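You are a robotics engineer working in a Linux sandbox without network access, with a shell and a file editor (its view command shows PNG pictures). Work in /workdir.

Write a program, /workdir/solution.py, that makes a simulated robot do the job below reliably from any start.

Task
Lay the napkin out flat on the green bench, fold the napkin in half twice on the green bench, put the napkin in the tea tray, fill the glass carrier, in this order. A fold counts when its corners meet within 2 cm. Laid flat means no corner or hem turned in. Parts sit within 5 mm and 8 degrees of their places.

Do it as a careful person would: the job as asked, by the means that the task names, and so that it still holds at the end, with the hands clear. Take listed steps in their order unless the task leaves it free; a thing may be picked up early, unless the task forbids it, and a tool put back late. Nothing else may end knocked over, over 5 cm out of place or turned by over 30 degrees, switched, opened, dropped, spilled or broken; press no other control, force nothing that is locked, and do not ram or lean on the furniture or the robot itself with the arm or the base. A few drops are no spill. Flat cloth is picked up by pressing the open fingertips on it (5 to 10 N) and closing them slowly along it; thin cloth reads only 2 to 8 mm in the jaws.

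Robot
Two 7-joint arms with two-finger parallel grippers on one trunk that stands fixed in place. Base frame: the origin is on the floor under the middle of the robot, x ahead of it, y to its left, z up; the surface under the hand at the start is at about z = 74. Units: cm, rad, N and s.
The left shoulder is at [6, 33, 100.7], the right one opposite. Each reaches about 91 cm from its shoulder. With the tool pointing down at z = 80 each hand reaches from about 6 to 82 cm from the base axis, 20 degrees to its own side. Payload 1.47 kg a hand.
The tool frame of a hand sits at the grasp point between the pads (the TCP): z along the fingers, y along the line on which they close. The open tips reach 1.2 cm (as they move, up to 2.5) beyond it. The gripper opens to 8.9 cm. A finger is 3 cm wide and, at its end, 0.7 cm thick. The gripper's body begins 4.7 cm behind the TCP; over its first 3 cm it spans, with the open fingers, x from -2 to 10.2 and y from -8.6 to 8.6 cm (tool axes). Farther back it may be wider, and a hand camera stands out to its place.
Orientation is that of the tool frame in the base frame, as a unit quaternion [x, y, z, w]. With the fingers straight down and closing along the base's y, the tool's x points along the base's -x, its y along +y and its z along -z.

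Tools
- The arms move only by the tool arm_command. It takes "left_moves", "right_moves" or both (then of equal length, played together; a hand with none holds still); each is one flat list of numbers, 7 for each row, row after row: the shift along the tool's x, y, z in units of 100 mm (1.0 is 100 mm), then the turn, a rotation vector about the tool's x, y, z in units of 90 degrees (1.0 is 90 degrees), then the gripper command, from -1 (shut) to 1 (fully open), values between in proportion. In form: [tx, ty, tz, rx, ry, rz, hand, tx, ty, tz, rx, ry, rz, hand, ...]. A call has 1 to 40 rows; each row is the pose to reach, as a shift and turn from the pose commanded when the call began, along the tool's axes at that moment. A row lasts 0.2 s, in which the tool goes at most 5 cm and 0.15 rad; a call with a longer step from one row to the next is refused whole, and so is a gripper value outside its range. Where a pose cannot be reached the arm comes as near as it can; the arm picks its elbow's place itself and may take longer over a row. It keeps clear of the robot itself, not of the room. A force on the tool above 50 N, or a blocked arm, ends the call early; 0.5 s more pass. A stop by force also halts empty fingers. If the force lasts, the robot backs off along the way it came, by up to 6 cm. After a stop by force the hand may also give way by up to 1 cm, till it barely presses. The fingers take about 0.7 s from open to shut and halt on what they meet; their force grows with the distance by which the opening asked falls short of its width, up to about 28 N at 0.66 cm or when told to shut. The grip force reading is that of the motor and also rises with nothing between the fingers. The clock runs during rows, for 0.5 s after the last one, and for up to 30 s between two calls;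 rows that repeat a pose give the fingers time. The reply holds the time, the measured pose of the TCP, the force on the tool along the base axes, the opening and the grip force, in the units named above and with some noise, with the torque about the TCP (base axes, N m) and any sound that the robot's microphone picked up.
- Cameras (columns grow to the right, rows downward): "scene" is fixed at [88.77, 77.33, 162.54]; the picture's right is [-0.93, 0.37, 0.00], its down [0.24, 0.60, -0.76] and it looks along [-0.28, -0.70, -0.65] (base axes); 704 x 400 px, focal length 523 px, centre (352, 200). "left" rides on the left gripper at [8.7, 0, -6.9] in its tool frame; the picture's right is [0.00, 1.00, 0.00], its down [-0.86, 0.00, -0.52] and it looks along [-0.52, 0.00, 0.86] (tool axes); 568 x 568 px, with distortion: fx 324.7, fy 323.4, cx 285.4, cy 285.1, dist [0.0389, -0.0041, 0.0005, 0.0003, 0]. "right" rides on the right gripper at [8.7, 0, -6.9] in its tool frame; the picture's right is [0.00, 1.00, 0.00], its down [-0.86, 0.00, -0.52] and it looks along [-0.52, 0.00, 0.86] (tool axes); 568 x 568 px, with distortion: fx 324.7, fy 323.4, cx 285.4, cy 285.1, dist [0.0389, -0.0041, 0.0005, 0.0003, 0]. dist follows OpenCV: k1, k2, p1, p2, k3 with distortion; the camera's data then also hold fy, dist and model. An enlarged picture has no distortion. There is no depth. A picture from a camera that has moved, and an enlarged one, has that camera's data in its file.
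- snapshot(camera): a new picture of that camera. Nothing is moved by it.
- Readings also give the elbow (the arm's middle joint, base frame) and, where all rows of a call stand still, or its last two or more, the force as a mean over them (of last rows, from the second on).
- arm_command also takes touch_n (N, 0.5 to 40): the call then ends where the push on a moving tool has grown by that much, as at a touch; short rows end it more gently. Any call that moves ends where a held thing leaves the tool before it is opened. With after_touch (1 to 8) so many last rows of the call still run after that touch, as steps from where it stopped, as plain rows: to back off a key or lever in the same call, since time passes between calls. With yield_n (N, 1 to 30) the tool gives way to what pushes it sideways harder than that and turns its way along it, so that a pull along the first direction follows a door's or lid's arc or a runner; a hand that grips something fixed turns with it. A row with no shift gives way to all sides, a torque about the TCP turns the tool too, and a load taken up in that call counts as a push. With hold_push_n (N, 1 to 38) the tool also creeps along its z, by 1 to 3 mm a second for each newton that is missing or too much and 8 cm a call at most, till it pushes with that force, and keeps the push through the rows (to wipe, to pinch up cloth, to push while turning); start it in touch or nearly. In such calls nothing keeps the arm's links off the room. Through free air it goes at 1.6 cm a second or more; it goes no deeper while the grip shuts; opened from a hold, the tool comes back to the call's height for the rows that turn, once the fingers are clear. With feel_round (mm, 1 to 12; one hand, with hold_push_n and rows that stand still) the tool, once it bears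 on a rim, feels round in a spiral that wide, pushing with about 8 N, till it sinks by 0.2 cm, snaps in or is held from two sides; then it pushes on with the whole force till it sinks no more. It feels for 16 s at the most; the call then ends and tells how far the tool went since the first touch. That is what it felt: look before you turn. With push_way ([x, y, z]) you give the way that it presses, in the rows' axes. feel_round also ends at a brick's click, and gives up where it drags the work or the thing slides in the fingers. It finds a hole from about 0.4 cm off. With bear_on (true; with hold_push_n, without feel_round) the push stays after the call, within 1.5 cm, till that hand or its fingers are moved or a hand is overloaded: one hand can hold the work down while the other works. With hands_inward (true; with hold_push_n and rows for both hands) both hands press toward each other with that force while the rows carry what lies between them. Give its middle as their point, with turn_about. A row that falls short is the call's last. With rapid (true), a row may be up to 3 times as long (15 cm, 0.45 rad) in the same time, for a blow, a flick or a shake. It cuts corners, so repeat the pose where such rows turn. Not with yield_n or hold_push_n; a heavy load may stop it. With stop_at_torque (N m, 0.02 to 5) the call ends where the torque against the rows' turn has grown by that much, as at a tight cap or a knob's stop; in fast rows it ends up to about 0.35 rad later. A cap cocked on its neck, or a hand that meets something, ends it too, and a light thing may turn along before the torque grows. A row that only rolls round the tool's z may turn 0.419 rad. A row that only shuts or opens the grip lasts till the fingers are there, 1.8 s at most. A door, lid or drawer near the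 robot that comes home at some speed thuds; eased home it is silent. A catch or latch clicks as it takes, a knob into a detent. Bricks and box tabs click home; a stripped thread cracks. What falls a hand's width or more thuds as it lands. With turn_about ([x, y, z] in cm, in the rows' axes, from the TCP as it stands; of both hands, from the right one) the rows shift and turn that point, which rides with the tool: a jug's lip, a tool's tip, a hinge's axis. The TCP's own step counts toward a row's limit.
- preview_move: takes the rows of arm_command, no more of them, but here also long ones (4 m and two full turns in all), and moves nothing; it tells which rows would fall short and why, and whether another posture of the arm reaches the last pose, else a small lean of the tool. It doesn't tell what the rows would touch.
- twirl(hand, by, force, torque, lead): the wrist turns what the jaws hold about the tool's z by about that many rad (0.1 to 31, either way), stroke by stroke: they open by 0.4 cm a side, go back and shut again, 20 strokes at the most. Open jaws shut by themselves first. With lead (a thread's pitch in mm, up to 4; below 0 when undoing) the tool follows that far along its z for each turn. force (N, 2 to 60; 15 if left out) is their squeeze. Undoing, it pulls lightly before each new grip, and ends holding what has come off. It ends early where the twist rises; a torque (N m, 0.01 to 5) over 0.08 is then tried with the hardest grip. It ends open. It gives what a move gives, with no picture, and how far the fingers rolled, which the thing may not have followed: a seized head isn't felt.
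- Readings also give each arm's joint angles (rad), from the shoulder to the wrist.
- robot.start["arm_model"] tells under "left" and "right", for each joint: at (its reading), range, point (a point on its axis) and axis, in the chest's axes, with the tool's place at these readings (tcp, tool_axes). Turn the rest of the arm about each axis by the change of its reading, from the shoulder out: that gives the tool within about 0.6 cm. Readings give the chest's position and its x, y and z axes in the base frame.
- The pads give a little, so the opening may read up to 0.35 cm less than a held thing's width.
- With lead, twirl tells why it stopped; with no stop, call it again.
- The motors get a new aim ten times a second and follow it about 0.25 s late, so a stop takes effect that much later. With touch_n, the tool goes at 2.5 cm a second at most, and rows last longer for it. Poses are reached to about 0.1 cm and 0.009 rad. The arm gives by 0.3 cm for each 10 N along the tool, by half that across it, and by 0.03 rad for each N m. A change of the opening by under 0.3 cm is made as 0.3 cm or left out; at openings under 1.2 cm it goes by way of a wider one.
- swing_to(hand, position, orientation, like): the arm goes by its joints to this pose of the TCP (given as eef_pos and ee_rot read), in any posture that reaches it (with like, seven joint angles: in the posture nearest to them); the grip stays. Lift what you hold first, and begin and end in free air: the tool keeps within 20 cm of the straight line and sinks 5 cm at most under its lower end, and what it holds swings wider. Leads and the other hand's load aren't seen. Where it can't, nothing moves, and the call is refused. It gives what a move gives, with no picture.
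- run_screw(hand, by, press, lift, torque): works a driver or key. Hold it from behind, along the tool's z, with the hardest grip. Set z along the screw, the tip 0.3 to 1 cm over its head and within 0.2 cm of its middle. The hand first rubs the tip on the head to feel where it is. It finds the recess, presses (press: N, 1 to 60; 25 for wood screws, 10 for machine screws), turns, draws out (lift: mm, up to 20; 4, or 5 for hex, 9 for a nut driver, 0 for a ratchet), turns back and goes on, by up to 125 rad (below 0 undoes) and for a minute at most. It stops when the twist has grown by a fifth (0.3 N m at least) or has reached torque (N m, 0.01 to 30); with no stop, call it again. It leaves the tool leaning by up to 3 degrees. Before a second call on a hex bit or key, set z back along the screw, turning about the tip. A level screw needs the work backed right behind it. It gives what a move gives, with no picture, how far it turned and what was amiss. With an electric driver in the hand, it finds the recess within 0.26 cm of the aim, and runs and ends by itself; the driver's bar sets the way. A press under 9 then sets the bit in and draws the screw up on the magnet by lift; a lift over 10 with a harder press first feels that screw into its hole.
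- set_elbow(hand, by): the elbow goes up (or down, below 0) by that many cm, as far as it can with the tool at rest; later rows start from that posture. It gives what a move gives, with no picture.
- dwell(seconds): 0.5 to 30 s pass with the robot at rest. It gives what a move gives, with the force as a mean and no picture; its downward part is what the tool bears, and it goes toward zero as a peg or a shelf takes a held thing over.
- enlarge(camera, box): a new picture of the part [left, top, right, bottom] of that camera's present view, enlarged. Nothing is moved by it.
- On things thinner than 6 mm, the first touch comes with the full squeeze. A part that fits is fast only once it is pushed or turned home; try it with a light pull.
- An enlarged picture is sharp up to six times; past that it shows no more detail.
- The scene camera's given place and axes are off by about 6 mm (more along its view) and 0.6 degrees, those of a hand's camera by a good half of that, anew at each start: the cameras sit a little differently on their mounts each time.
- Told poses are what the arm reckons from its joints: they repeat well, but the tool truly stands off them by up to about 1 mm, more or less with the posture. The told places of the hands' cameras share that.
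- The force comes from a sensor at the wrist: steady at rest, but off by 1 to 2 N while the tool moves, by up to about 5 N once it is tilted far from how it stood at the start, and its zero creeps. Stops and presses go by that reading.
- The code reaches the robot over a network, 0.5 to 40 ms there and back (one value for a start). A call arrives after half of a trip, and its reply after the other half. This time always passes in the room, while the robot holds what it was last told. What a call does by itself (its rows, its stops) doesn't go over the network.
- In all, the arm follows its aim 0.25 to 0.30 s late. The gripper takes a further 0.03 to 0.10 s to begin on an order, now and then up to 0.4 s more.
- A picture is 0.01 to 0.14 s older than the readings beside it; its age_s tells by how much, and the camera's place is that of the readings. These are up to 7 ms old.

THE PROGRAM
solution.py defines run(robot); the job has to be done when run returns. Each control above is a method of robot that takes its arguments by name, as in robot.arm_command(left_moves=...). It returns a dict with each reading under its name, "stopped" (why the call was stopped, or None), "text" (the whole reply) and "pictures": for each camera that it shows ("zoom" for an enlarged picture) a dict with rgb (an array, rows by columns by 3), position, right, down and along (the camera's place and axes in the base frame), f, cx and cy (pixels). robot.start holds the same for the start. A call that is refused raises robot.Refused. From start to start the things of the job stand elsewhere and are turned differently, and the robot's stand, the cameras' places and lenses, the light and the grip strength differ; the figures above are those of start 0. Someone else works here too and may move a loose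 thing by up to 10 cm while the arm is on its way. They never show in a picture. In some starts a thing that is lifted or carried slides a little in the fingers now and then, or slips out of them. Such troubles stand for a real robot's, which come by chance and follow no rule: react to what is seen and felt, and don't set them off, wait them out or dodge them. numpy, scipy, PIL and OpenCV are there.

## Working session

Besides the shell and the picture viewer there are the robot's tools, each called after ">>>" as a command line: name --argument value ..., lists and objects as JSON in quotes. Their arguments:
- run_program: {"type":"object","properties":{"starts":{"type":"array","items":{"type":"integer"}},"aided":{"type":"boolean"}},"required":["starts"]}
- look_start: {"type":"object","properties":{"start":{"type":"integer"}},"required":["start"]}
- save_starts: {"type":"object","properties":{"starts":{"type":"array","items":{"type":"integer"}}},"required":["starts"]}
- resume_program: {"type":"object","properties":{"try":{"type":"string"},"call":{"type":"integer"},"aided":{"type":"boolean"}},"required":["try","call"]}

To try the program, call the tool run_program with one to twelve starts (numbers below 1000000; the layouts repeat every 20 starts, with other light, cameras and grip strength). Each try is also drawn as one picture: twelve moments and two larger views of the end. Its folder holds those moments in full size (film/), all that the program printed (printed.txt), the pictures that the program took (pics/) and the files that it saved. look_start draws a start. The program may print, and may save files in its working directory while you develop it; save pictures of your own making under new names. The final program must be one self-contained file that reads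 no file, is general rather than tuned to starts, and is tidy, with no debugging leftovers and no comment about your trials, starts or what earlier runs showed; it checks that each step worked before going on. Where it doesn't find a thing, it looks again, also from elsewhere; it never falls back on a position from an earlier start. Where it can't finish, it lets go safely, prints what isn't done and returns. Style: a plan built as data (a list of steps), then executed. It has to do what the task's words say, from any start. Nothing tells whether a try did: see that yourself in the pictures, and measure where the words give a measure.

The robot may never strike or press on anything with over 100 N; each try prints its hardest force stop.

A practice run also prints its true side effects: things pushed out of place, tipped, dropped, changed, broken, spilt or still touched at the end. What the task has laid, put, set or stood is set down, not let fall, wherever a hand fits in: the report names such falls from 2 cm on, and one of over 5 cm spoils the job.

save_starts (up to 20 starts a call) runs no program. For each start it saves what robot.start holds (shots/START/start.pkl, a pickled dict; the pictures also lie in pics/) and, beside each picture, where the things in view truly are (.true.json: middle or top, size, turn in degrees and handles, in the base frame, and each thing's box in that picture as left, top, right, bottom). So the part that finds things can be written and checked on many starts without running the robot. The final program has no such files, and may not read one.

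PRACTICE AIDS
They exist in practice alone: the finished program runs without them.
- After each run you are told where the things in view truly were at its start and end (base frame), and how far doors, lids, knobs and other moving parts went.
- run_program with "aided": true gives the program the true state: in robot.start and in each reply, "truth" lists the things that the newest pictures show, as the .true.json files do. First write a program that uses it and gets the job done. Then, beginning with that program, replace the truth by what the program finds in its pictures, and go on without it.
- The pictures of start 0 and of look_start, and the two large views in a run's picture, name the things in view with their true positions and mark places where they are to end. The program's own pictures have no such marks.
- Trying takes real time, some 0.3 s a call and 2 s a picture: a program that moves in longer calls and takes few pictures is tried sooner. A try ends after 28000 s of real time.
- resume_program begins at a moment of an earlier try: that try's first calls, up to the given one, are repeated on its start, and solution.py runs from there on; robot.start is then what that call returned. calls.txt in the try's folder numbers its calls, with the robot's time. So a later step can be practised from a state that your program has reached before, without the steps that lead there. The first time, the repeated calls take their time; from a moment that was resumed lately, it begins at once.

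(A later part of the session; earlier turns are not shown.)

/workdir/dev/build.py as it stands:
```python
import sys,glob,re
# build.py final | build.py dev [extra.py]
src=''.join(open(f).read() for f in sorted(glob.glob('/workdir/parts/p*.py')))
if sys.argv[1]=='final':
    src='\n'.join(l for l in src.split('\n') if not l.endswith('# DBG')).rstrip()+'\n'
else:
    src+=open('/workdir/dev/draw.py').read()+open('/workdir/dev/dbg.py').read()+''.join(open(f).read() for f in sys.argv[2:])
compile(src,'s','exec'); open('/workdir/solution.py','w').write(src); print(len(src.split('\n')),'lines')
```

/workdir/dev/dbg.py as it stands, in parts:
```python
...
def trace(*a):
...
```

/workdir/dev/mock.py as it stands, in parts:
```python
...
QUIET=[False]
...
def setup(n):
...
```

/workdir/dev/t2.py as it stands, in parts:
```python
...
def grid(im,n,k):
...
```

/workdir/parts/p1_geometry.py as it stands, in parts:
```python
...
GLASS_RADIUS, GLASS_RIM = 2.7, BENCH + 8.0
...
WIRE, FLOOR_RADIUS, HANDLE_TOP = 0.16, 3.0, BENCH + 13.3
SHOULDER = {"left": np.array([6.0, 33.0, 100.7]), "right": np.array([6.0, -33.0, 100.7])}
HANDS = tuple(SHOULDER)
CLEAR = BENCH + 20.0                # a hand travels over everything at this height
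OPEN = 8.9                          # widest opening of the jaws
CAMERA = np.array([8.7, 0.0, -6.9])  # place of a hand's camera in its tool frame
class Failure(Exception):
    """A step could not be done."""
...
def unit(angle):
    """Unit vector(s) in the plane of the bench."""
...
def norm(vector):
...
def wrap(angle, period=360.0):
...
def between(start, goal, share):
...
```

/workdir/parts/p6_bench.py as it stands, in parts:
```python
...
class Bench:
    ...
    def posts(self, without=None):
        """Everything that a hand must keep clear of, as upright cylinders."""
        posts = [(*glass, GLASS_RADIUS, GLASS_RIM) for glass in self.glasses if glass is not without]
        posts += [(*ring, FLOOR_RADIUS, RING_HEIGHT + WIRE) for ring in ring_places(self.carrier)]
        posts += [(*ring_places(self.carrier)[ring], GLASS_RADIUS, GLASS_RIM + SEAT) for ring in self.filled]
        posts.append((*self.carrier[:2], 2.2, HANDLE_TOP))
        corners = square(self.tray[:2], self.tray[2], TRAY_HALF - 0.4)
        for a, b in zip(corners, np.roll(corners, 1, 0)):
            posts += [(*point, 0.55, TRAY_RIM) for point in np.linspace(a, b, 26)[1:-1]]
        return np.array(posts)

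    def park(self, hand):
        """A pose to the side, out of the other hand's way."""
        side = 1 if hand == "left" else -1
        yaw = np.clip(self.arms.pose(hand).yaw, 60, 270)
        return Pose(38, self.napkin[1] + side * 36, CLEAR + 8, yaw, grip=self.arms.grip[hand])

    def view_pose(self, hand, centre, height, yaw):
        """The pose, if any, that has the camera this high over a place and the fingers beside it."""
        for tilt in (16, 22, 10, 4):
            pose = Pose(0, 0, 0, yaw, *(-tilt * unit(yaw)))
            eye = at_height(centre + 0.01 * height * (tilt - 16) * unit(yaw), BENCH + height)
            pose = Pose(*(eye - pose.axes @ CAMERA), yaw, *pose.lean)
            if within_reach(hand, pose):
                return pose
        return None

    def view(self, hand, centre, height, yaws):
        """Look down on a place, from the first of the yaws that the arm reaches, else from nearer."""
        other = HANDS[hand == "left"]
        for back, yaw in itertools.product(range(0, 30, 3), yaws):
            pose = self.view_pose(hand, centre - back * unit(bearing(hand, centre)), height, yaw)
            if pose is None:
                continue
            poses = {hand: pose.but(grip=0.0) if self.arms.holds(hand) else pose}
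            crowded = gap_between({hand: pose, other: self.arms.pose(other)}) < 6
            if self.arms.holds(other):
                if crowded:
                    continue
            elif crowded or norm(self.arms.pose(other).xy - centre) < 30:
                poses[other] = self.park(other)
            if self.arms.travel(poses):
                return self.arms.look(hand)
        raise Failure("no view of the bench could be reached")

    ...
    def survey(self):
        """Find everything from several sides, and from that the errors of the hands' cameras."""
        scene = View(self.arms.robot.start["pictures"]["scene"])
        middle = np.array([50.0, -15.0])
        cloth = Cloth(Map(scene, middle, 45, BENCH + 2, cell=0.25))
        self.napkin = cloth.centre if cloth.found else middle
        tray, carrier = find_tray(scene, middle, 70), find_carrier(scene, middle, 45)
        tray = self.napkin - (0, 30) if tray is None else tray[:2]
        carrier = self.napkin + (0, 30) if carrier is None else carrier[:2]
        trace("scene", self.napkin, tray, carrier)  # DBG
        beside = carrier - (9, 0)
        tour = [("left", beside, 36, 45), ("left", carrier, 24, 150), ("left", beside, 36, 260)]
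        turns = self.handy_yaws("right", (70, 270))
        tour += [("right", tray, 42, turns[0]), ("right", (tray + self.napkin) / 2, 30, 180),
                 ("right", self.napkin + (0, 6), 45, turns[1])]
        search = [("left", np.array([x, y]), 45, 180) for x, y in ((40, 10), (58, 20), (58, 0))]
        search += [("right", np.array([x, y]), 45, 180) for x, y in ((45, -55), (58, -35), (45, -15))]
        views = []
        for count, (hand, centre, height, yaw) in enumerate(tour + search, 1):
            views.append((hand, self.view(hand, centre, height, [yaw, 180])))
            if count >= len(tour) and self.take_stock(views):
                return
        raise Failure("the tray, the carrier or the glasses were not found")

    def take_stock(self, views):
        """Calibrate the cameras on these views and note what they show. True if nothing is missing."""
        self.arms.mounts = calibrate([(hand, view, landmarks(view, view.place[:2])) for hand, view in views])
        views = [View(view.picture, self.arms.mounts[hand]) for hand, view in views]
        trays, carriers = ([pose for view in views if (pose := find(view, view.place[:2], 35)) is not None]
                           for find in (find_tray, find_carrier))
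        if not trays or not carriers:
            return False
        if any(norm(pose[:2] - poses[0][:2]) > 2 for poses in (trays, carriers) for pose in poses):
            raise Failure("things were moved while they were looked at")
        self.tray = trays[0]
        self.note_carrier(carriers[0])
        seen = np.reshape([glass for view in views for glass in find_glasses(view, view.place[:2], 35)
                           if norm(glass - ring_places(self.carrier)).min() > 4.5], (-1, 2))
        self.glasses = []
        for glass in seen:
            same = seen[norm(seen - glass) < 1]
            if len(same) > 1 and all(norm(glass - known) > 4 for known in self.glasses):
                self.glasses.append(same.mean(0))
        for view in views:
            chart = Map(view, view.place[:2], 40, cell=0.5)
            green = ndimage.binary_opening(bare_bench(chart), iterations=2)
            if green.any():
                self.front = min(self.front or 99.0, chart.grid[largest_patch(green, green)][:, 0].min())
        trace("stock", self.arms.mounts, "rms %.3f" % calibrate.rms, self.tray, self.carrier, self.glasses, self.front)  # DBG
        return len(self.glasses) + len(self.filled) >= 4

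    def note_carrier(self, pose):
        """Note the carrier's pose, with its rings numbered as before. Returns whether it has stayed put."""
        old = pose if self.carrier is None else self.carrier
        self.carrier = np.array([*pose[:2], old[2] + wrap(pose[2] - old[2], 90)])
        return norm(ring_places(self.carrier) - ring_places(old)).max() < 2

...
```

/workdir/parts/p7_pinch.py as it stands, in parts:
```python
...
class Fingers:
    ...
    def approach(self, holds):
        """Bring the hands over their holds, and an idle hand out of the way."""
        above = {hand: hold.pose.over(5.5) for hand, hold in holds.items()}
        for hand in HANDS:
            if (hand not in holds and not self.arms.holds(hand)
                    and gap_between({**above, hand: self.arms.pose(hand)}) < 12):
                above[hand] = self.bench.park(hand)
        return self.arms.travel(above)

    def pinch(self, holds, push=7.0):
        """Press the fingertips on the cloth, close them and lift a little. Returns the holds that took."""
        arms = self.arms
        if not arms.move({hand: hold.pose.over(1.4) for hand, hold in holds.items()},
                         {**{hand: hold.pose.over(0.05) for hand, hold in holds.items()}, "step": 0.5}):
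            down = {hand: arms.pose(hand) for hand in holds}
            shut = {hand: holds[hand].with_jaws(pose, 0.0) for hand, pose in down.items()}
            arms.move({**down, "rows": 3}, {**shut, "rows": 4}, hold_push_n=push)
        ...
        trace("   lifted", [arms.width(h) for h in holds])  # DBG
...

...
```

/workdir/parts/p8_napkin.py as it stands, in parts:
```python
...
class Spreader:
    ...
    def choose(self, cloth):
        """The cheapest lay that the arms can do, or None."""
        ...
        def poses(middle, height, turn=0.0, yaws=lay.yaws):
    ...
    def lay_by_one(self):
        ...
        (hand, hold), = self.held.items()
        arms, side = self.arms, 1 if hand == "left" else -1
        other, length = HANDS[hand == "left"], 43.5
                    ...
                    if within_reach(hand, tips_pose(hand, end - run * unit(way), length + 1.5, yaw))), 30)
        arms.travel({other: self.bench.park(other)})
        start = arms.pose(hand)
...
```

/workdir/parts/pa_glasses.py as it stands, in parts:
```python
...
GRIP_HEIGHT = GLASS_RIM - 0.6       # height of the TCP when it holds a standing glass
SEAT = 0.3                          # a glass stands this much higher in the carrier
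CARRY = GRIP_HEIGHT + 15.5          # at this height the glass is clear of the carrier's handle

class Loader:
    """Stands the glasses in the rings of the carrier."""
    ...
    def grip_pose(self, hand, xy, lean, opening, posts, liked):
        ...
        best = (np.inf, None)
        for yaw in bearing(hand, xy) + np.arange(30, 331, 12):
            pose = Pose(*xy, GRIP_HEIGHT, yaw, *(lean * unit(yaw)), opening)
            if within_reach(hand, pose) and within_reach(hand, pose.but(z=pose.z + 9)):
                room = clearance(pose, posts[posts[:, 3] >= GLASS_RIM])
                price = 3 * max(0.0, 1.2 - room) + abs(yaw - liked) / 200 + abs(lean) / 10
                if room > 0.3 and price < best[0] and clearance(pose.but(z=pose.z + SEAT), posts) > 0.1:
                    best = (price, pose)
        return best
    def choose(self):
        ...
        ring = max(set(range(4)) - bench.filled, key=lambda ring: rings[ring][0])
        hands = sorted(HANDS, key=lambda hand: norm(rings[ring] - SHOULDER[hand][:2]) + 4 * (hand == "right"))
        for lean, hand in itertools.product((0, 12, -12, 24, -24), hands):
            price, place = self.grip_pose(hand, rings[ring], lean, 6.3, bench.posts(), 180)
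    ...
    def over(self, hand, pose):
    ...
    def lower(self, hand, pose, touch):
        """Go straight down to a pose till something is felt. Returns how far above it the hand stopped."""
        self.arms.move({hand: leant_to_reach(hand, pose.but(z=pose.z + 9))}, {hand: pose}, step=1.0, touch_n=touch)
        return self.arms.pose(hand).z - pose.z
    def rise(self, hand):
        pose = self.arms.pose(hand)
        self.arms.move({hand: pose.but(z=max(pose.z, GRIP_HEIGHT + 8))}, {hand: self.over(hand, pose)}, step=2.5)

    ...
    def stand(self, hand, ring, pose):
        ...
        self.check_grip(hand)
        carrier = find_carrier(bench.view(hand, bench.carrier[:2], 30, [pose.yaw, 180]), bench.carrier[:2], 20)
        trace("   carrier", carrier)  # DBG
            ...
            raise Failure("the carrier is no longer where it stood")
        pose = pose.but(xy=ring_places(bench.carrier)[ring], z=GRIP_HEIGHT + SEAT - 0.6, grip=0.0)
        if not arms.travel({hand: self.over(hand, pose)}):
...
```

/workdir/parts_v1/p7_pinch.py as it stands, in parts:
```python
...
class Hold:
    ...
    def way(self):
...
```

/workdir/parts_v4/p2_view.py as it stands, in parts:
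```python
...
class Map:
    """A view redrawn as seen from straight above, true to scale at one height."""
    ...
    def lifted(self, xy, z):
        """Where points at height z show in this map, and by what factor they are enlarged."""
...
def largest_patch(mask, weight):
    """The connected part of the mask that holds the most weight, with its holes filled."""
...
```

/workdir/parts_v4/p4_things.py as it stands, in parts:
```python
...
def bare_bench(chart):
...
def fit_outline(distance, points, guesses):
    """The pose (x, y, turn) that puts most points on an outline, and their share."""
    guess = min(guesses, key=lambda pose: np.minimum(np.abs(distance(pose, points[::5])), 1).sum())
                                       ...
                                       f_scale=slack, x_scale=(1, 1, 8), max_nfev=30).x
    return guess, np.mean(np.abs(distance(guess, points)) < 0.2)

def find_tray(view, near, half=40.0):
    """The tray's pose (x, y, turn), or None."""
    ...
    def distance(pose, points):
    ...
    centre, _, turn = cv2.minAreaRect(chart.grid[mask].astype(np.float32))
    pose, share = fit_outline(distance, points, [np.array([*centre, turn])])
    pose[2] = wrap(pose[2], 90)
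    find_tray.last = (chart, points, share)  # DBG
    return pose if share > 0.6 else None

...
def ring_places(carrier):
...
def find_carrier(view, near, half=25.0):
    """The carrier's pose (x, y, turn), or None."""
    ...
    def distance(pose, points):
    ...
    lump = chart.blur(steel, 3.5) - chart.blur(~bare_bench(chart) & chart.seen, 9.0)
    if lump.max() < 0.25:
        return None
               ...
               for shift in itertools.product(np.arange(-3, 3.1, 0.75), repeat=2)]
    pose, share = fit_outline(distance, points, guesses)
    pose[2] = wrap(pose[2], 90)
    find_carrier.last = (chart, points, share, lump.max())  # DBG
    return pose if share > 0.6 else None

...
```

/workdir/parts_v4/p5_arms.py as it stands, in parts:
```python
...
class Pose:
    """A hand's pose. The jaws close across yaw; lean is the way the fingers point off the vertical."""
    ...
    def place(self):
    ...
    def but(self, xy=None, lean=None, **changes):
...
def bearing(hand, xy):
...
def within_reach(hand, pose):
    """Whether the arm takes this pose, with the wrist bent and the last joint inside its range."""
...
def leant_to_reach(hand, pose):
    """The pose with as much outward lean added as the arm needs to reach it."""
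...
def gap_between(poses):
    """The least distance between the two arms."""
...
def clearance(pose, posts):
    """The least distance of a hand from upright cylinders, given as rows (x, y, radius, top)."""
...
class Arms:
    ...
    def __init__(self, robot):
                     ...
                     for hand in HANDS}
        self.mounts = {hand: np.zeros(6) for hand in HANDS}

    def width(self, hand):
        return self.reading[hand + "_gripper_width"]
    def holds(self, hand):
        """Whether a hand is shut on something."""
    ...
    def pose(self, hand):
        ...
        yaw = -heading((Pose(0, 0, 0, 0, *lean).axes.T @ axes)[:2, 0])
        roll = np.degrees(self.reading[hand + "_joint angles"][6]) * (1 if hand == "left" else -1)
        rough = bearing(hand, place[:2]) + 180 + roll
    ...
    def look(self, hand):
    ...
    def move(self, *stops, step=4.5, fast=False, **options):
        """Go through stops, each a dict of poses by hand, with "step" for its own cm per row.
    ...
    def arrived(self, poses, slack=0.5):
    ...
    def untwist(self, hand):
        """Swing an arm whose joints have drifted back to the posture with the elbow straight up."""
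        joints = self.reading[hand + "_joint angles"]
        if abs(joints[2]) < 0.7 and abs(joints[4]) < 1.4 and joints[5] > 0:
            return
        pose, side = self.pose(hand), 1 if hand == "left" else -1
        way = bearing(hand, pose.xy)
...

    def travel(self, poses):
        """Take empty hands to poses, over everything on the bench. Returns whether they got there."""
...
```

View /workdir/viz/a.jpg

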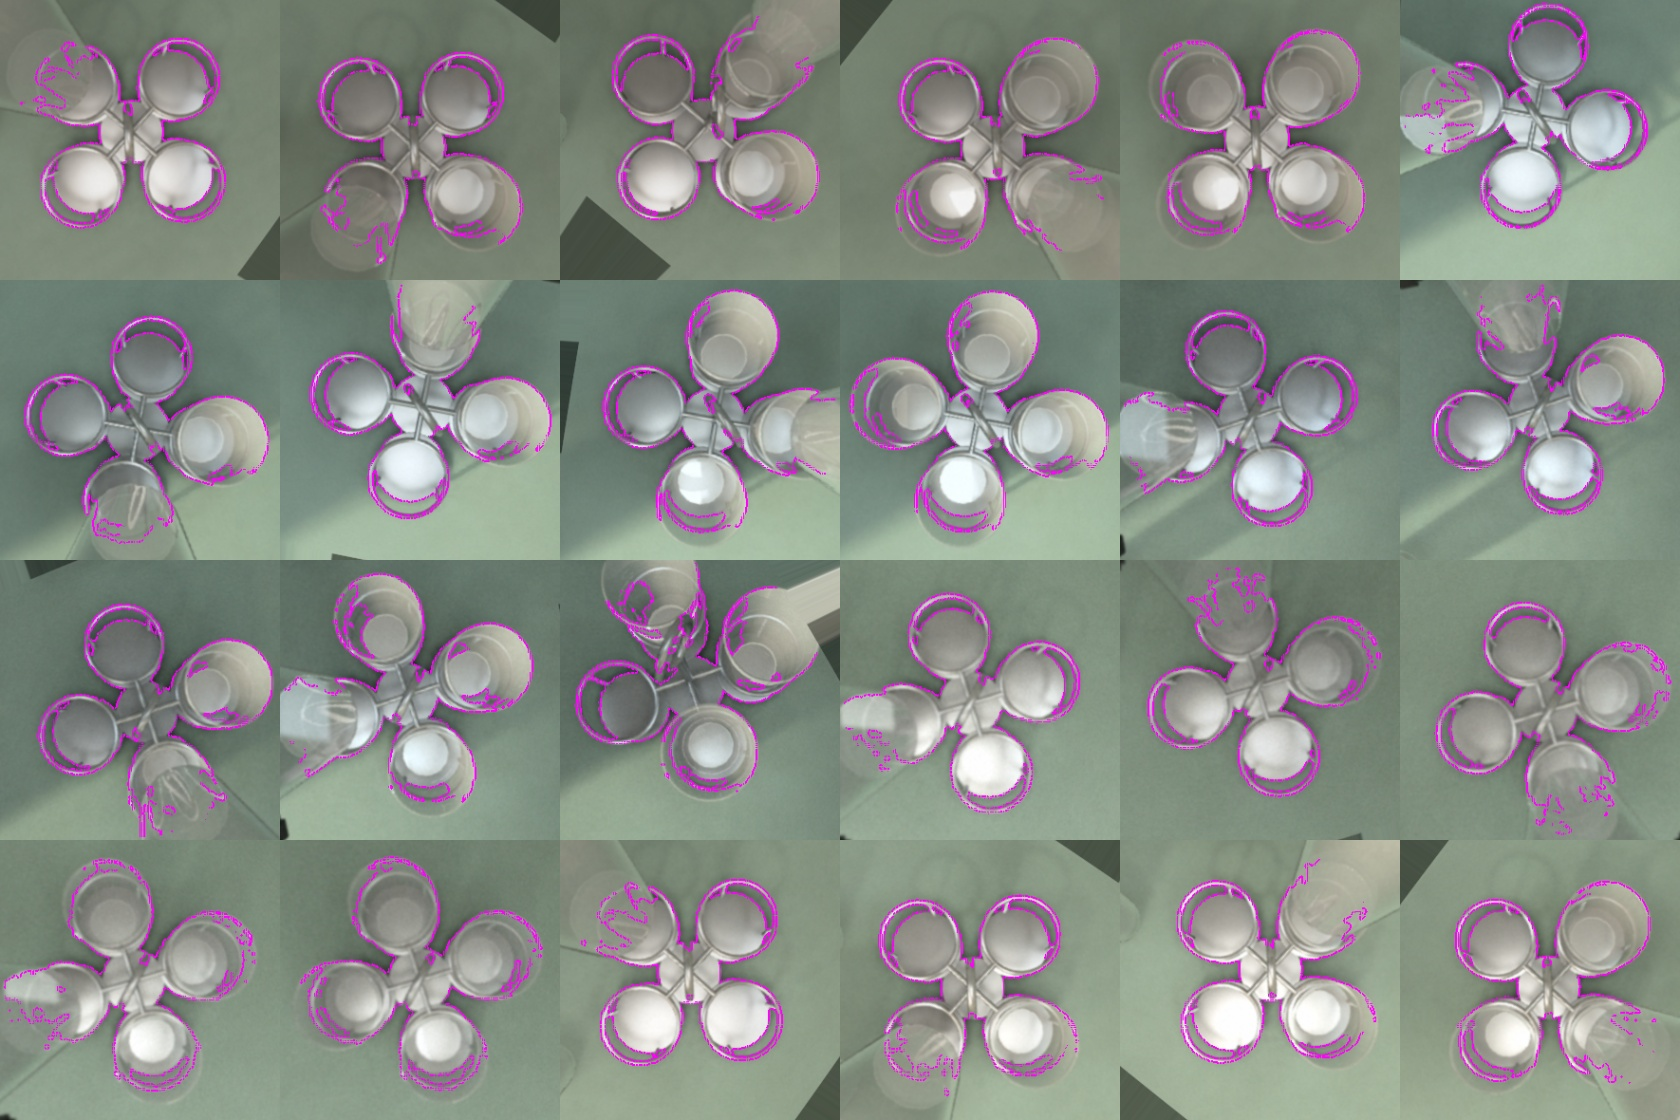

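View /workdir/viz/b.png

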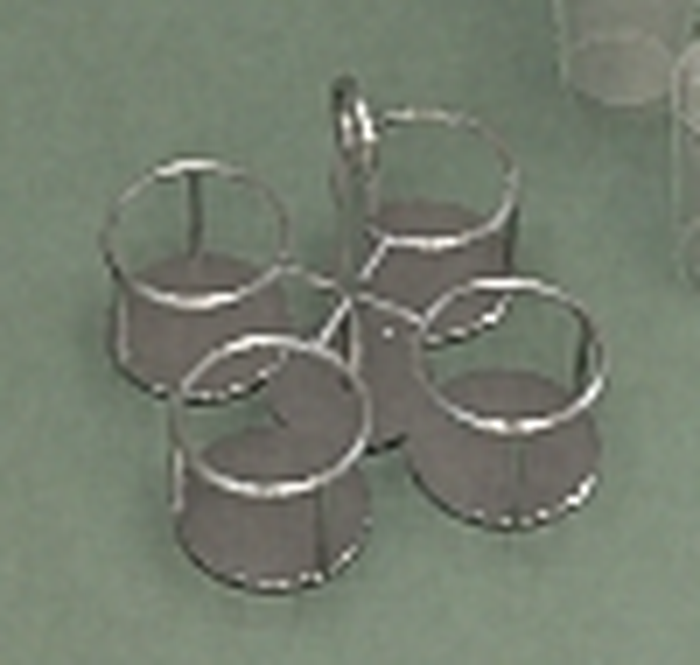

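```bash
cd /workdir && cp -r parts parts_v5 && python3 - <<'E'
import re
def sub(f,a,b,n=1):
    s=open(f).read(); assert s.count(a)>=1,(f,a); open(f,'w').write(s.replace(a,b) if n==0 else s.replace(a,b,n))
f='parts/p4_things.py'
sub(f,'''    """The pose (x, y, turn) that puts most points on an outline, and their share."""''','''    """The pose (x, y, turn) that puts most points on an outline, and which points these are."""''')
sub(f,'''    return guess, np.mean(np.abs(distance(guess, points)) < 0.2)''','''    return np.array([*guess[:2], wrap(guess[2], 90)]), np.abs(distance(guess, points)) < 0.2''')
sub(f,'''    pose, share = fit_outline(distance, points, [np.array([*centre, turn])])
    pose[2] = wrap(pose[2], 90)
    find_tray.last = (chart, points, share)  # DBG
    return pose if share > 0.6 else None''','''    pose, fitting = fit_outline(distance, points, [np.array([*centre, turn])])
    return pose if fitting.mean() > 0.6 else None''')
sub(f,'''    pose, share = fit_outline(distance, points, guesses)
    pose[2] = wrap(pose[2], 90)
    find_carrier.last = (chart, points, share, lump.max())  # DBG
    return pose if share > 0.6 else None''','''    pose, fitting = fit_outline(distance, points, guesses)
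    mouths, scale = chart.lifted(ring_places(pose), GLASS_RIM)
    on_glass = norm(points[:, None] - mouths).min(1) < (GLASS_RADIUS + 0.4) * scale
    find_carrier.last = (chart, points, fitting.mean(), fitting[fitting | ~on_glass].mean())  # DBG
    return pose if fitting.mean() > 0.42 and fitting[fitting | ~on_glass].mean() > 0.7 else None''')
sub(f,'''    if lump.max() < 0.25:''','''    if lump.max() < 0.2:''')

f='parts/p5_arms.py'
sub(f,'''        self.mounts = {hand: np.zeros(6) for hand in HANDS}
''','''        self.mounts = {hand: np.zeros(6) for hand in HANDS}
        self.aside = {"left": 36.0, "right": -45.0}     # y at which an idle hand waits
''')
sub(f,'''        if abs(joints[2]) < 0.7 and abs(joints[4]) < 1.4 and joints[5] > 0:''','''        if self.holds(hand) or abs(joints[2]) < 0.7 and abs(joints[4]) < 1.4 and joints[5] > 0:''')
s=open(f).read()
s=s[:s.index('    def travel(self, poses):')]+'''    def least_gap(self, *stops):
        """The least distance between the arms on the way through stops."""
        now, gaps = {hand: self.pose(hand) for hand in HANDS}, []
        for stop in stops:
            goal = {**now, **stop}
            gaps += [gap_between({hand: Pose(*between(now[hand].numbers, goal[hand].numbers, share))
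                                  for hand in HANDS}) for share in np.linspace(0, 1, 7)[1:]]
            now = goal
        return min(gaps)

    def route(self, poses):
        """Stops that lead to poses and keep the arms apart, by a bow to the side if need be; or None."""
        now = {hand: self.pose(hand) for hand in HANDS}
        need = min(5.0, gap_between(now), max(1.5, gap_between({**now, **poses}))) - 0.5
        for bow in (0, 8, 16):
            wide = [{hand: leant_to_reach(hand, ends[hand].but(y=ends[hand].y + bow * SIDE[hand]))
                     for hand in poses} for ends in (now, poses)]
            stops = wide * bool(bow) + [poses]
            if self.least_gap(*stops) > need:
                return stops
        trace("   no route", self.least_gap(poses), need)  # DBG
        return None

    def park(self, hand):
        """Take a hand to the side, out of the other hand's way."""
        pose = Pose(38, self.aside[hand], CLEAR + 8, np.clip(self.pose(hand).yaw, 60, 270), grip=self.grip[hand])
        if norm(self.pose(hand).place - pose.place) > 2:
            self.travel({hand: pose}, make_way=False)

    def travel(self, poses, make_way=True):
        """Take hands to poses, over everything on the bench. Returns whether they got there."""
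        high = {hand: leant_to_reach(hand, pose.but(z=CLEAR)) if pose.z < CLEAR else pose
                for hand, pose in poses.items()}
        for _ in range(2):
            low = {hand: self.pose(hand) for hand in poses if self.pose(hand).z < CLEAR - 0.5}
            if low:
                self.move({hand: leant_to_reach(hand, pose.but(z=CLEAR)) for hand, pose in low.items()},
                          fast=True)
            for hand in HANDS:
                if make_way and hand not in poses and not self.holds(hand) and self.least_gap(high, poses) < 12:
                    self.park(hand)
            for hand in poses:
                self.untwist(hand)
            stops = self.route(high)
            if stops is None:
                return False
            if high != poses:
                stops += [high, {**poses, "step": 5.0}]
            if self.move(*stops, fast=True) is None and self.arrived(poses):
                return True
        return False


'''
open(f,'w').write(s)
sub('parts/p1_geometry.py','HANDS = tuple(SHOULDER)\n','HANDS = tuple(SHOULDER)\nSIDE = {"left": 1, "right": -1}\n')
sub(f,'''(1 if hand == "left" else -1)''','SIDE[hand]')
sub(f,'''        pose, side = self.pose(hand), 1 if hand == "left" else -1''','''        pose, side = self.pose(hand), SIDE[hand]''')

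f='parts/p6_bench.py'
s=open(f).read()
a=s.index('    def park(self, hand):'); b=s.index('    def view_pose')
s=s[:a]+s[b:]
a=s.index('        other = HANDS[hand == "left"]\n        for back'); b=s.index('        raise Failure("no view of the bench')
s=s[:a]+'''        arms, other = self.arms, HANDS[hand == "left"]
        if not arms.holds(other) and norm(arms.pose(other).xy - centre) < 28:
            arms.park(other)
        for back, yaw in itertools.product(range(0, 30, 3), yaws):
            pose = self.view_pose(hand, centre - back * unit(bearing(hand, centre)), height, yaw)
            if pose is None or arms.holds(other) and gap_between({hand: pose, other: arms.pose(other)}) < 6:
                continue
            if arms.travel({hand: pose.but(grip=0.0) if arms.holds(hand) else pose}):
                return arms.look(hand)
'''+s[b:]
open(f,'w').write(s)
sub(f,"posts.append((*self.carrier[:2], 2.2, HANDLE_TOP))","posts.append((*self.carrier[:2], 1.5, HANDLE_TOP - 0.3))")
sub(f,'''        beside = carrier - (9, 0)
''','''        self.arms.aside["right"] = tray[1] - 4
        beside = np.array([(self.front_in(scene, self.napkin) + carrier[0]) / 2, carrier[1]])
''')
sub(f,'''((40, 10), (58, 20), (58, 0))''','''((33, 15), (33, 0), (58, 20), (58, 0))''')
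sub(f,'''        for view in views:
            chart = Map(view, view.place[:2], 40, cell=0.5)
            green = ndimage.binary_opening(bare_bench(chart), iterations=2)
            if green.any():
                self.front = min(self.front or 99.0, chart.grid[largest_patch(green, green)][:, 0].min())
''','''        self.front = min(self.front_in(view, view.place[:2]) for view in views)
''')
sub(f,'''    def note_carrier(self, pose):''','''    def front_in(self, view, near):
        """The least x at which a view shows the green bench."""
        chart = Map(view, near, 40, cell=0.5)
        green = ndimage.binary_opening(bare_bench(chart), iterations=2)
        return chart.grid[largest_patch(green, green)][:, 0].min(initial=near[0])

    def note_carrier(self, pose):''')

f='parts/p7_pinch.py'
s=open(f).read()
a=s.index('        """Bring the hands over their holds, and'); b=s.index('    def pinch(self, holds')
s=s[:a]+'''        """Bring the hands over their holds."""
        return self.arms.travel({hand: hold.pose.over(5.5) for hand, hold in holds.items()})

'''+s[b:]
open(f,'w').write(s)
sub('parts/p8_napkin.py','arms.travel({other: self.bench.park(other)})','arms.park(other)')
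sub('parts/p8_napkin.py','arms, side = self.arms, 1 if hand == "left" else -1','arms, side = self.arms, SIDE[hand]')

f='parts/pa_glasses.py'
sub(f,'''SEAT = 0.3 ''','''SEAT = 0.4 ''')
sub(f,'''CARRY = GRIP_HEIGHT + 15.5 ''','''CARRY = GRIP_HEIGHT + 18.0 ''')
sub(f,'''            pose = Pose(*xy, GRIP_HEIGHT, yaw, *(lean * unit(yaw)), opening)
            if within_reach(hand, pose) and within_reach(hand, pose.but(z=pose.z + 9)):
                room = clearance(pose, posts[posts[:, 3] >= GLASS_RIM])
                price = 3 * max(0.0, 1.2 - room) + abs(yaw - liked) / 200 + abs(lean) / 10
                if room > 0.3 and price < best[0] and clearance(pose.but(z=pose.z + SEAT), posts) > 0.1:
                    best = (price, pose)''','''            pose = Pose(*xy, GRIP_HEIGHT + abs(lean) / 18, yaw, *(lean * unit(yaw)), opening)
            if within_reach(hand, pose) and within_reach(hand, pose.but(z=pose.z + 6)):
                room = clearance(pose.but(z=pose.z + SEAT), posts)
                price = 3 * max(0.0, 1.2 - room) + abs(yaw - liked) / 200
                if room > 0.15 and price < best[0]:
                    best = (price, pose)''')
sub(f,'range(30, 331, 12)','range(30, 331, 6)') if False else None
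sub(f,'np.arange(30, 331, 12)','np.arange(30, 331, 6)')
sub(f,'''        hands = sorted(HANDS, key=lambda hand: norm(rings[ring] - SHOULDER[hand][:2]) + 4 * (hand == "right"))
        for lean, hand in itertools.product((0, 12, -12, 24, -24), hands):''','''        for lean, hand in itertools.product((0, -6, 6, -12, 12, -18, 18, -24, 24), HANDS):''')
sub(f,'''        self.arms.move({hand: leant_to_reach(hand, pose.but(z=pose.z + 9))}, {hand: pose}, step=1.0, touch_n=touch)''','''        self.arms.move({hand: pose.but(z=pose.z + 6)}, {hand: pose}, step=1.0, touch_n=touch)''')
sub(f,'''max(pose.z, GRIP_HEIGHT + 8))''','''max(pose.z, GRIP_HEIGHT + 6))''')
sub(f,'bench.view(hand, bench.carrier[:2], 30, [pose.yaw, 180])','bench.view(hand, bench.carrier[:2], 35, [pose.yaw, 180])')
sub(f,'z=GRIP_HEIGHT + SEAT - 0.6, grip=0.0)','z=pose.z + SEAT - 0.6, grip=0.0)')
E
sed -i 's/self.bench.park(/self.arms.park(/' parts/*.py; grep -n "park" parts/*.py; python3 dev/t6.py | cut -c1-120 | sed 's/np.float..//g'
```

```text
parts/p5_arms.py:272:    def park(self, hand):
parts/p5_arms.py:289:                    self.park(hand)
parts/p6_bench.py:37:            arms.park(other)
parts/p8_napkin.py:246:        arms.park(other)
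0 /030_left.png d 0 [-0.18  0.31  1.03] (3591, (0.86), (0.94))
0 /045_left.png d 0 [0.41 0.17 0.98] (3357, (0.79), (0.92))
0 /063_left.png d 4 [-0.33 -0.21  1.09] (3086, (0.75), (0.91))
0 /079_left.png d 0 [ 0.31 -0.19  0.52] (2982, (0.7), (0.91))
0 /086_left.png d 0 [0.25 0.27 0.35] (2987, (0.63), (0.9))
4 /027_left.png d 0 [-0.08  0.12 -0.64] (3784, (0.82), (0.91))
4 /044_left.png d 1 [-0.08 -0.27 -0.77] (3275, (0.8), (0.93))
4 /062_left.png d 0 [-0.45  0.2  -0.93] (3097, (0.8), (0.92))
4 /078_left.png d 2 [-0.4  -0.43 -1.08] (3201, (0.66), (0.89))
4 /087_left.png d 0 [ 0.03  0.13 -0.43] (3482, (0.55), (0.91))
10 /048_left.png d 0 [-0.2   0.25  0.42] (3314, (0.85), (0.9))
10 /063_left.png d 0 [-0.19  0.01  0.21] (3418, (0.69), (0.91))
10 /080_left.png d 0 [-0.    0.02  0.42] (3538, (0.67), (0.9))
10 /096_left.png d 0 [-0.13  0.11  0.28] (3177, (0.49), (0.84))
10 /107_left.png d 4 [ 0.02  0.06 -0.5 ] (4142, (0.61), (0.84))
12 /028_left.png d 0 [-0.4   0.25 -0.05] (3157, (0.88), (0.94))
12 /043_left.png d 0 [-0.38 -0.36 -0.22] (3407, (0.75), (0.94))
12 /060_left.png d 0 [ 0.23  0.29 -0.19] (3213, (0.71), (0.93))
12 /076_left.png d 0 [-0.37  0.22 -0.15] (3088, (0.61), (0.9))
12 /084_left.png d 0 [-0.44  0.14 -0.12] (3228, (0.64), (0.93))
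17 /027_left.png d 0 [ 0.07 -0.07 -0.68] (3560, (0.84), (0.93))
17 /044_left.png d 0 [-0.02  0.11 -0.85] (3454, (0.82), (0.93))
17 /061_left.png d 0 [ 0.29  0.1  -0.62] (3068, (0.86), (0.93))
17 /077_left.png d 0 [ 0.13  0.22 -0.53] (3064, (0.76), (0.92))
17 /085_left.png d 0 [ 0.09 -0.12 -0.61] (3155, (0.69), (0.92))
19 030_right.png d 0 [ 0.37  0.09 -0.09] (3977, (0.79), (0.85))
19 /045_left.png d 0 [-0.07 -0.25 -0.12] (3251, (0.82), (0.94))
19 067_right.png d 2 [-0.01 -0.34 -0.16] (3559, (0.77), (0.93))
19 /082_left.png d 0 [-0.23 -0.23  0.19] (3131, (0.7), (0.92))
19 /089_left.png d 0 [-0.22 -0.26  0.13] (3013, (0.78), (0.93))
```

```bash
cd /workdir && python3 dev/build.py dev dev/stock.py dev/x6.py && cat > dev/t7.py <<'E'
exec(open('/workdir/dev/mock.py').read())
rng=np.random.default_rng(1); QUIET[0]=True
import time
for n in range(20):
    out=[]
    for shift in [(0,0),(5,0),(10,0),(7,-7)]:
        r,arms,b=setup(n)
        if b.tray is None: b.tray=np.array([*(b.napkin-(0,32)),0])
        if len(b.glasses)<4 or b.carrier is None: out.append('?'); break
        b.carrier[:2]+=shift; L=Loader(arms,b); s=''; t0=time.time()
        try:
            for k in range(4):
                hand,glass,ring,pick,place=L.choose(); s+='%s%d '%(hand[0],place.lean@unit(place.yaw))
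                b.glasses=[g for g in b.glasses if g is not glass]; b.filled.add(ring)
        except Failure: s+='FAIL x=%.0f'%b.carrier[0]
        out.append(s+'(%.0fs)'%(time.time()-t0))
    print(n,' | '.join(out),flush=True)
E
timeout 570 python3 dev/t7.py
```

```text
1664 lines
0 l0 l0 l0 l0 (3s) | l0 l0 l0 l0 (2s) | l-5 l-12 l0 l0 (3s) | l-6 l-12 l0 l0 (2s)
1 l0 l0 l0 l0 (3s) | l0 l0 l0 l0 (2s) | l-12 l-6 l0 l0 (2s) | l-12 l-6 l0 l0 (2s)
2 l0 l0 l0 l0 (3s) | l0 l0 l0 l0 (2s) | l0 l0 l0 l0 (3s) | l0 l0 l0 l0 (2s)
3 l0 l0 l0 l0 (3s) | l0 l0 l0 l0 (2s) | l0 l0 l0 l0 (3s) | l0 l0 l0 l0 (2s)
4 l0 l0 l0 l0 (3s) | l0 l0 l0 l0 (2s) | l-6 l-6 l0 l0 (2s) | l-5 r0 l0 l0 (2s)
5 l0 l0 l0 l0 (3s) | l0 l0 l0 l0 (2s) | l0 l0 l0 l0 (3s) | l0 l0 l0 l0 (2s)
6 r0 l0 l0 l0 (3s) | r-6 l-6 r0 l0 (2s) | r-18 r-17 r0 l0 (2s) | r0 r-5 r0 r0 (2s)
7 l0 l0 l0 l0 (3s) | l0 l0 l0 l0 (2s) | l0 l0 l0 l0 (3s) | l0 l0 l0 l0 (2s)
8 l0 l0 l0 l0 (3s) | l0 l0 l0 l0 (2s) | l0 l0 l0 l0 (2s) | l0 l0 l0 l0 (2s)
9 l0 l0 l0 l0 (3s) | l0 l0 l0 l0 (2s) | l0 l0 l0 l0 (2s) | l0 l0 l0 l0 (2s)
10 l0 l0 l0 l0 (3s) | l0 l0 l0 l0 (2s) | l-6 l0 l0 l0 (3s) | l-5 l0 l0 l0 (2s)
11 l0 l0 l0 l0 (3s) | l0 l-6 l0 l0 (2s) | l-12 l-12 l0 l0 (2s) | l-12 l-18 l0 l0 (2s)
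12 l0 l0 l0 l0 (2s) | l0 l0 l0 l0 (2s) | l-12 l0 l0 l0 (3s) | l-12 l0 l0 l0 (2s)
13 l0 l0 l0 l0 (3s) | l0 l0 l0 l0 (2s) | l0 l0 l0 l0 (3s) | l0 l0 l0 l0 (2s)
14 l0 l0 l0 l0 (3s) | l0 l0 l0 l0 (2s) | l0 r0 l0 l0 (3s) | r0 r0 l0 l0 (2s)
15 l0 l0 l0 l0 (3s) | l0 l0 l0 l0 (2s) | l0 l0 l0 l0 (3s) | l0 l0 l0 l0 (2s)
16 l0 l0 l0 l0 (3s) | l0 l0 l0 l0 (2s) | l-12 l-12 l0 l0 (2s) | l-5 l-12 l0 l0 (2s)
17 l0 l0 l0 l0 (3s) | l0 l0 l0 l0 (2s) | l0 l0 l0 l0 (3s) | l0 l0 l0 l0 (2s)
18 l0 l0 l0 l0 (3s) | l0 l0 l0 l0 (2s) | l-12 l-12 l0 l0 (2s) | l-12 l-11 l0 l0 (2s)
19 l0 l0 l0 l0 (3s) | r0 l0 l0 l0 (2s) | r0 l-6 l0 l0 (3s) | r0 r0 r0 l0 (2s)
```

```bash
cd /workdir && cat dev/t3.py dev/short.py dev/sheet.py dev/draw.py; ls runs/021_start*/state*.pkl | wc -l; ls runs/020_start*/state*.pkl | wc -l
```

```text
exec(open('/workdir/dev/mock.py').read())
k=0
for run,n in (('020',9),('020',6),('020',7),('020',11),('020',2)):
  for f in sorted(glob.glob(f'/workdir/runs/{run}_start{n}/pics/*right.png'))[3:]:
    p=loadpic(f)
    if p['position'][2]<115: continue
    r,arms,b=setup(n); r.pic=p; s=Spreader(arms,b); s.centre,s.turn=b.free_spot(); k+=1; EXP['keeper']=HANDS[0]
    c=Cloth(Map(View(p),s.centre,28,BENCH+.2)); t=_time.time()
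    if not c.found: continue
    print('==',run,n,f[-14:],s.centre,s.turn,'area %.2f'%(c.area/NAPKIN**2)); ch=s.choose(c); t1=_time.time()-t
    QUIET[0]=True
    if ch: s.take_and_lay(*ch)
    QUIET[0]=False; print('   %.1f s  %.1f s sim %.0f'%(t1,_time.time()-t,r.t),list(s.held))
    if s.held: s.choose(c); s.lay_by_one()
import sys,re
run=sys.argv[1]
for s in sys.argv[2].split(','):
    out=[]
    for l in open(f'/workdir/runs/{run}_start{s}/log.txt'):
        t=l.split()[0]
        if ' seen area' in l: out.append('['+(l.split(']] ')[-1].split()[0] if ']]' in l else '?')+']')
        elif ' holds ' in l: out.append('h%.0f/%s'%(float(l.split()[2]),l.split()[3][:3])+''.join(x[0] for x in re.findall(r'(left|right):',l)))
        elif 'lifted' in l: out.append(l.split('lifted ')[1].strip().replace(' ',''))
        elif 'taut' in l: out.append('t%.0f'%float(l.split()[2]))
        elif '!!' in l and 'changed by as much' not in l: out.append('!!('+l.split('!!')[1].strip()[:70]+')')
        elif 'FLAT' in l or 'FAIL' in l or 'refused' in l: out.append(l.strip()[:60])
    print(s+':',' '.join(out))
import glob,sys,cv2,numpy as np
# sheet.py run starts(comma) n scale [tag] [first]
run,starts,n,sc=sys.argv[1],sys.argv[2].split(','),int(sys.argv[3]),float(sys.argv[4]); tag=sys.argv[5] if len(sys.argv)>5 else 'top'; first=int(sys.argv[6]) if len(sys.argv)>6 else 1
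rows=[]; W=int(560*sc)
for s in starts:
    fs=sorted(glob.glob(f'/workdir/runs/{run}_start{s}/d*_{tag}*.jpg'))[first:][:n]
    ims=[cv2.resize(cv2.imread(f),(W,W),interpolation=cv2.INTER_AREA) for f in fs]
    ims+=[np.zeros((W,W,3),np.uint8)]*(n-len(ims)); r=np.hstack(ims); cv2.putText(r,str(s),(3,16),0,0.6,(0,255,255),2); rows.append(r)
cv2.imwrite('/workdir/viz/a.jpg',np.vstack(rows))
def draw_cloth(c,tips=None,truth=None,extra=(),scale=1.0):
    m=c.chart; im=np.ascontiguousarray(m.rgb[:,:,::-1].clip(0,255).astype(np.uint8))
    px=lambda p:tuple(int(round(v)) for v in (np.asarray(p)[:2]-m.origin)/m.cell)
    if c.found:
        for p in c.outline[::8]: cv2.circle(im,px(p),1,(255,255,0),-1)
        for t in (c.tips() if tips is None else tips):
            col=(0,255,0) if t.is_corner else (0,0,255)
            cv2.circle(im,px(t.xy),4,col,1)
            if t.match>0: cv2.putText(im,'%.2f/%d'%(t.match,sum(t.stripes)),px(t.xy+2.2*unit(t.outward)-[2,0]),0,0.45,col,1,cv2.LINE_AA)
    for p in (truth if truth is not None else []): cv2.drawMarker(im,px(p),(255,0,255),cv2.MARKER_TILTED_CROSS,9,2)
    for p in extra: cv2.drawMarker(im,px(p),(0,255,255),cv2.MARKER_CROSS,11,1)
    return im
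0
0ls: cannot access 'runs/021_start*/state*.pkl': No such file or directory
ls: cannot access 'runs/020_start*/state*.pkl': No such file or directory
```

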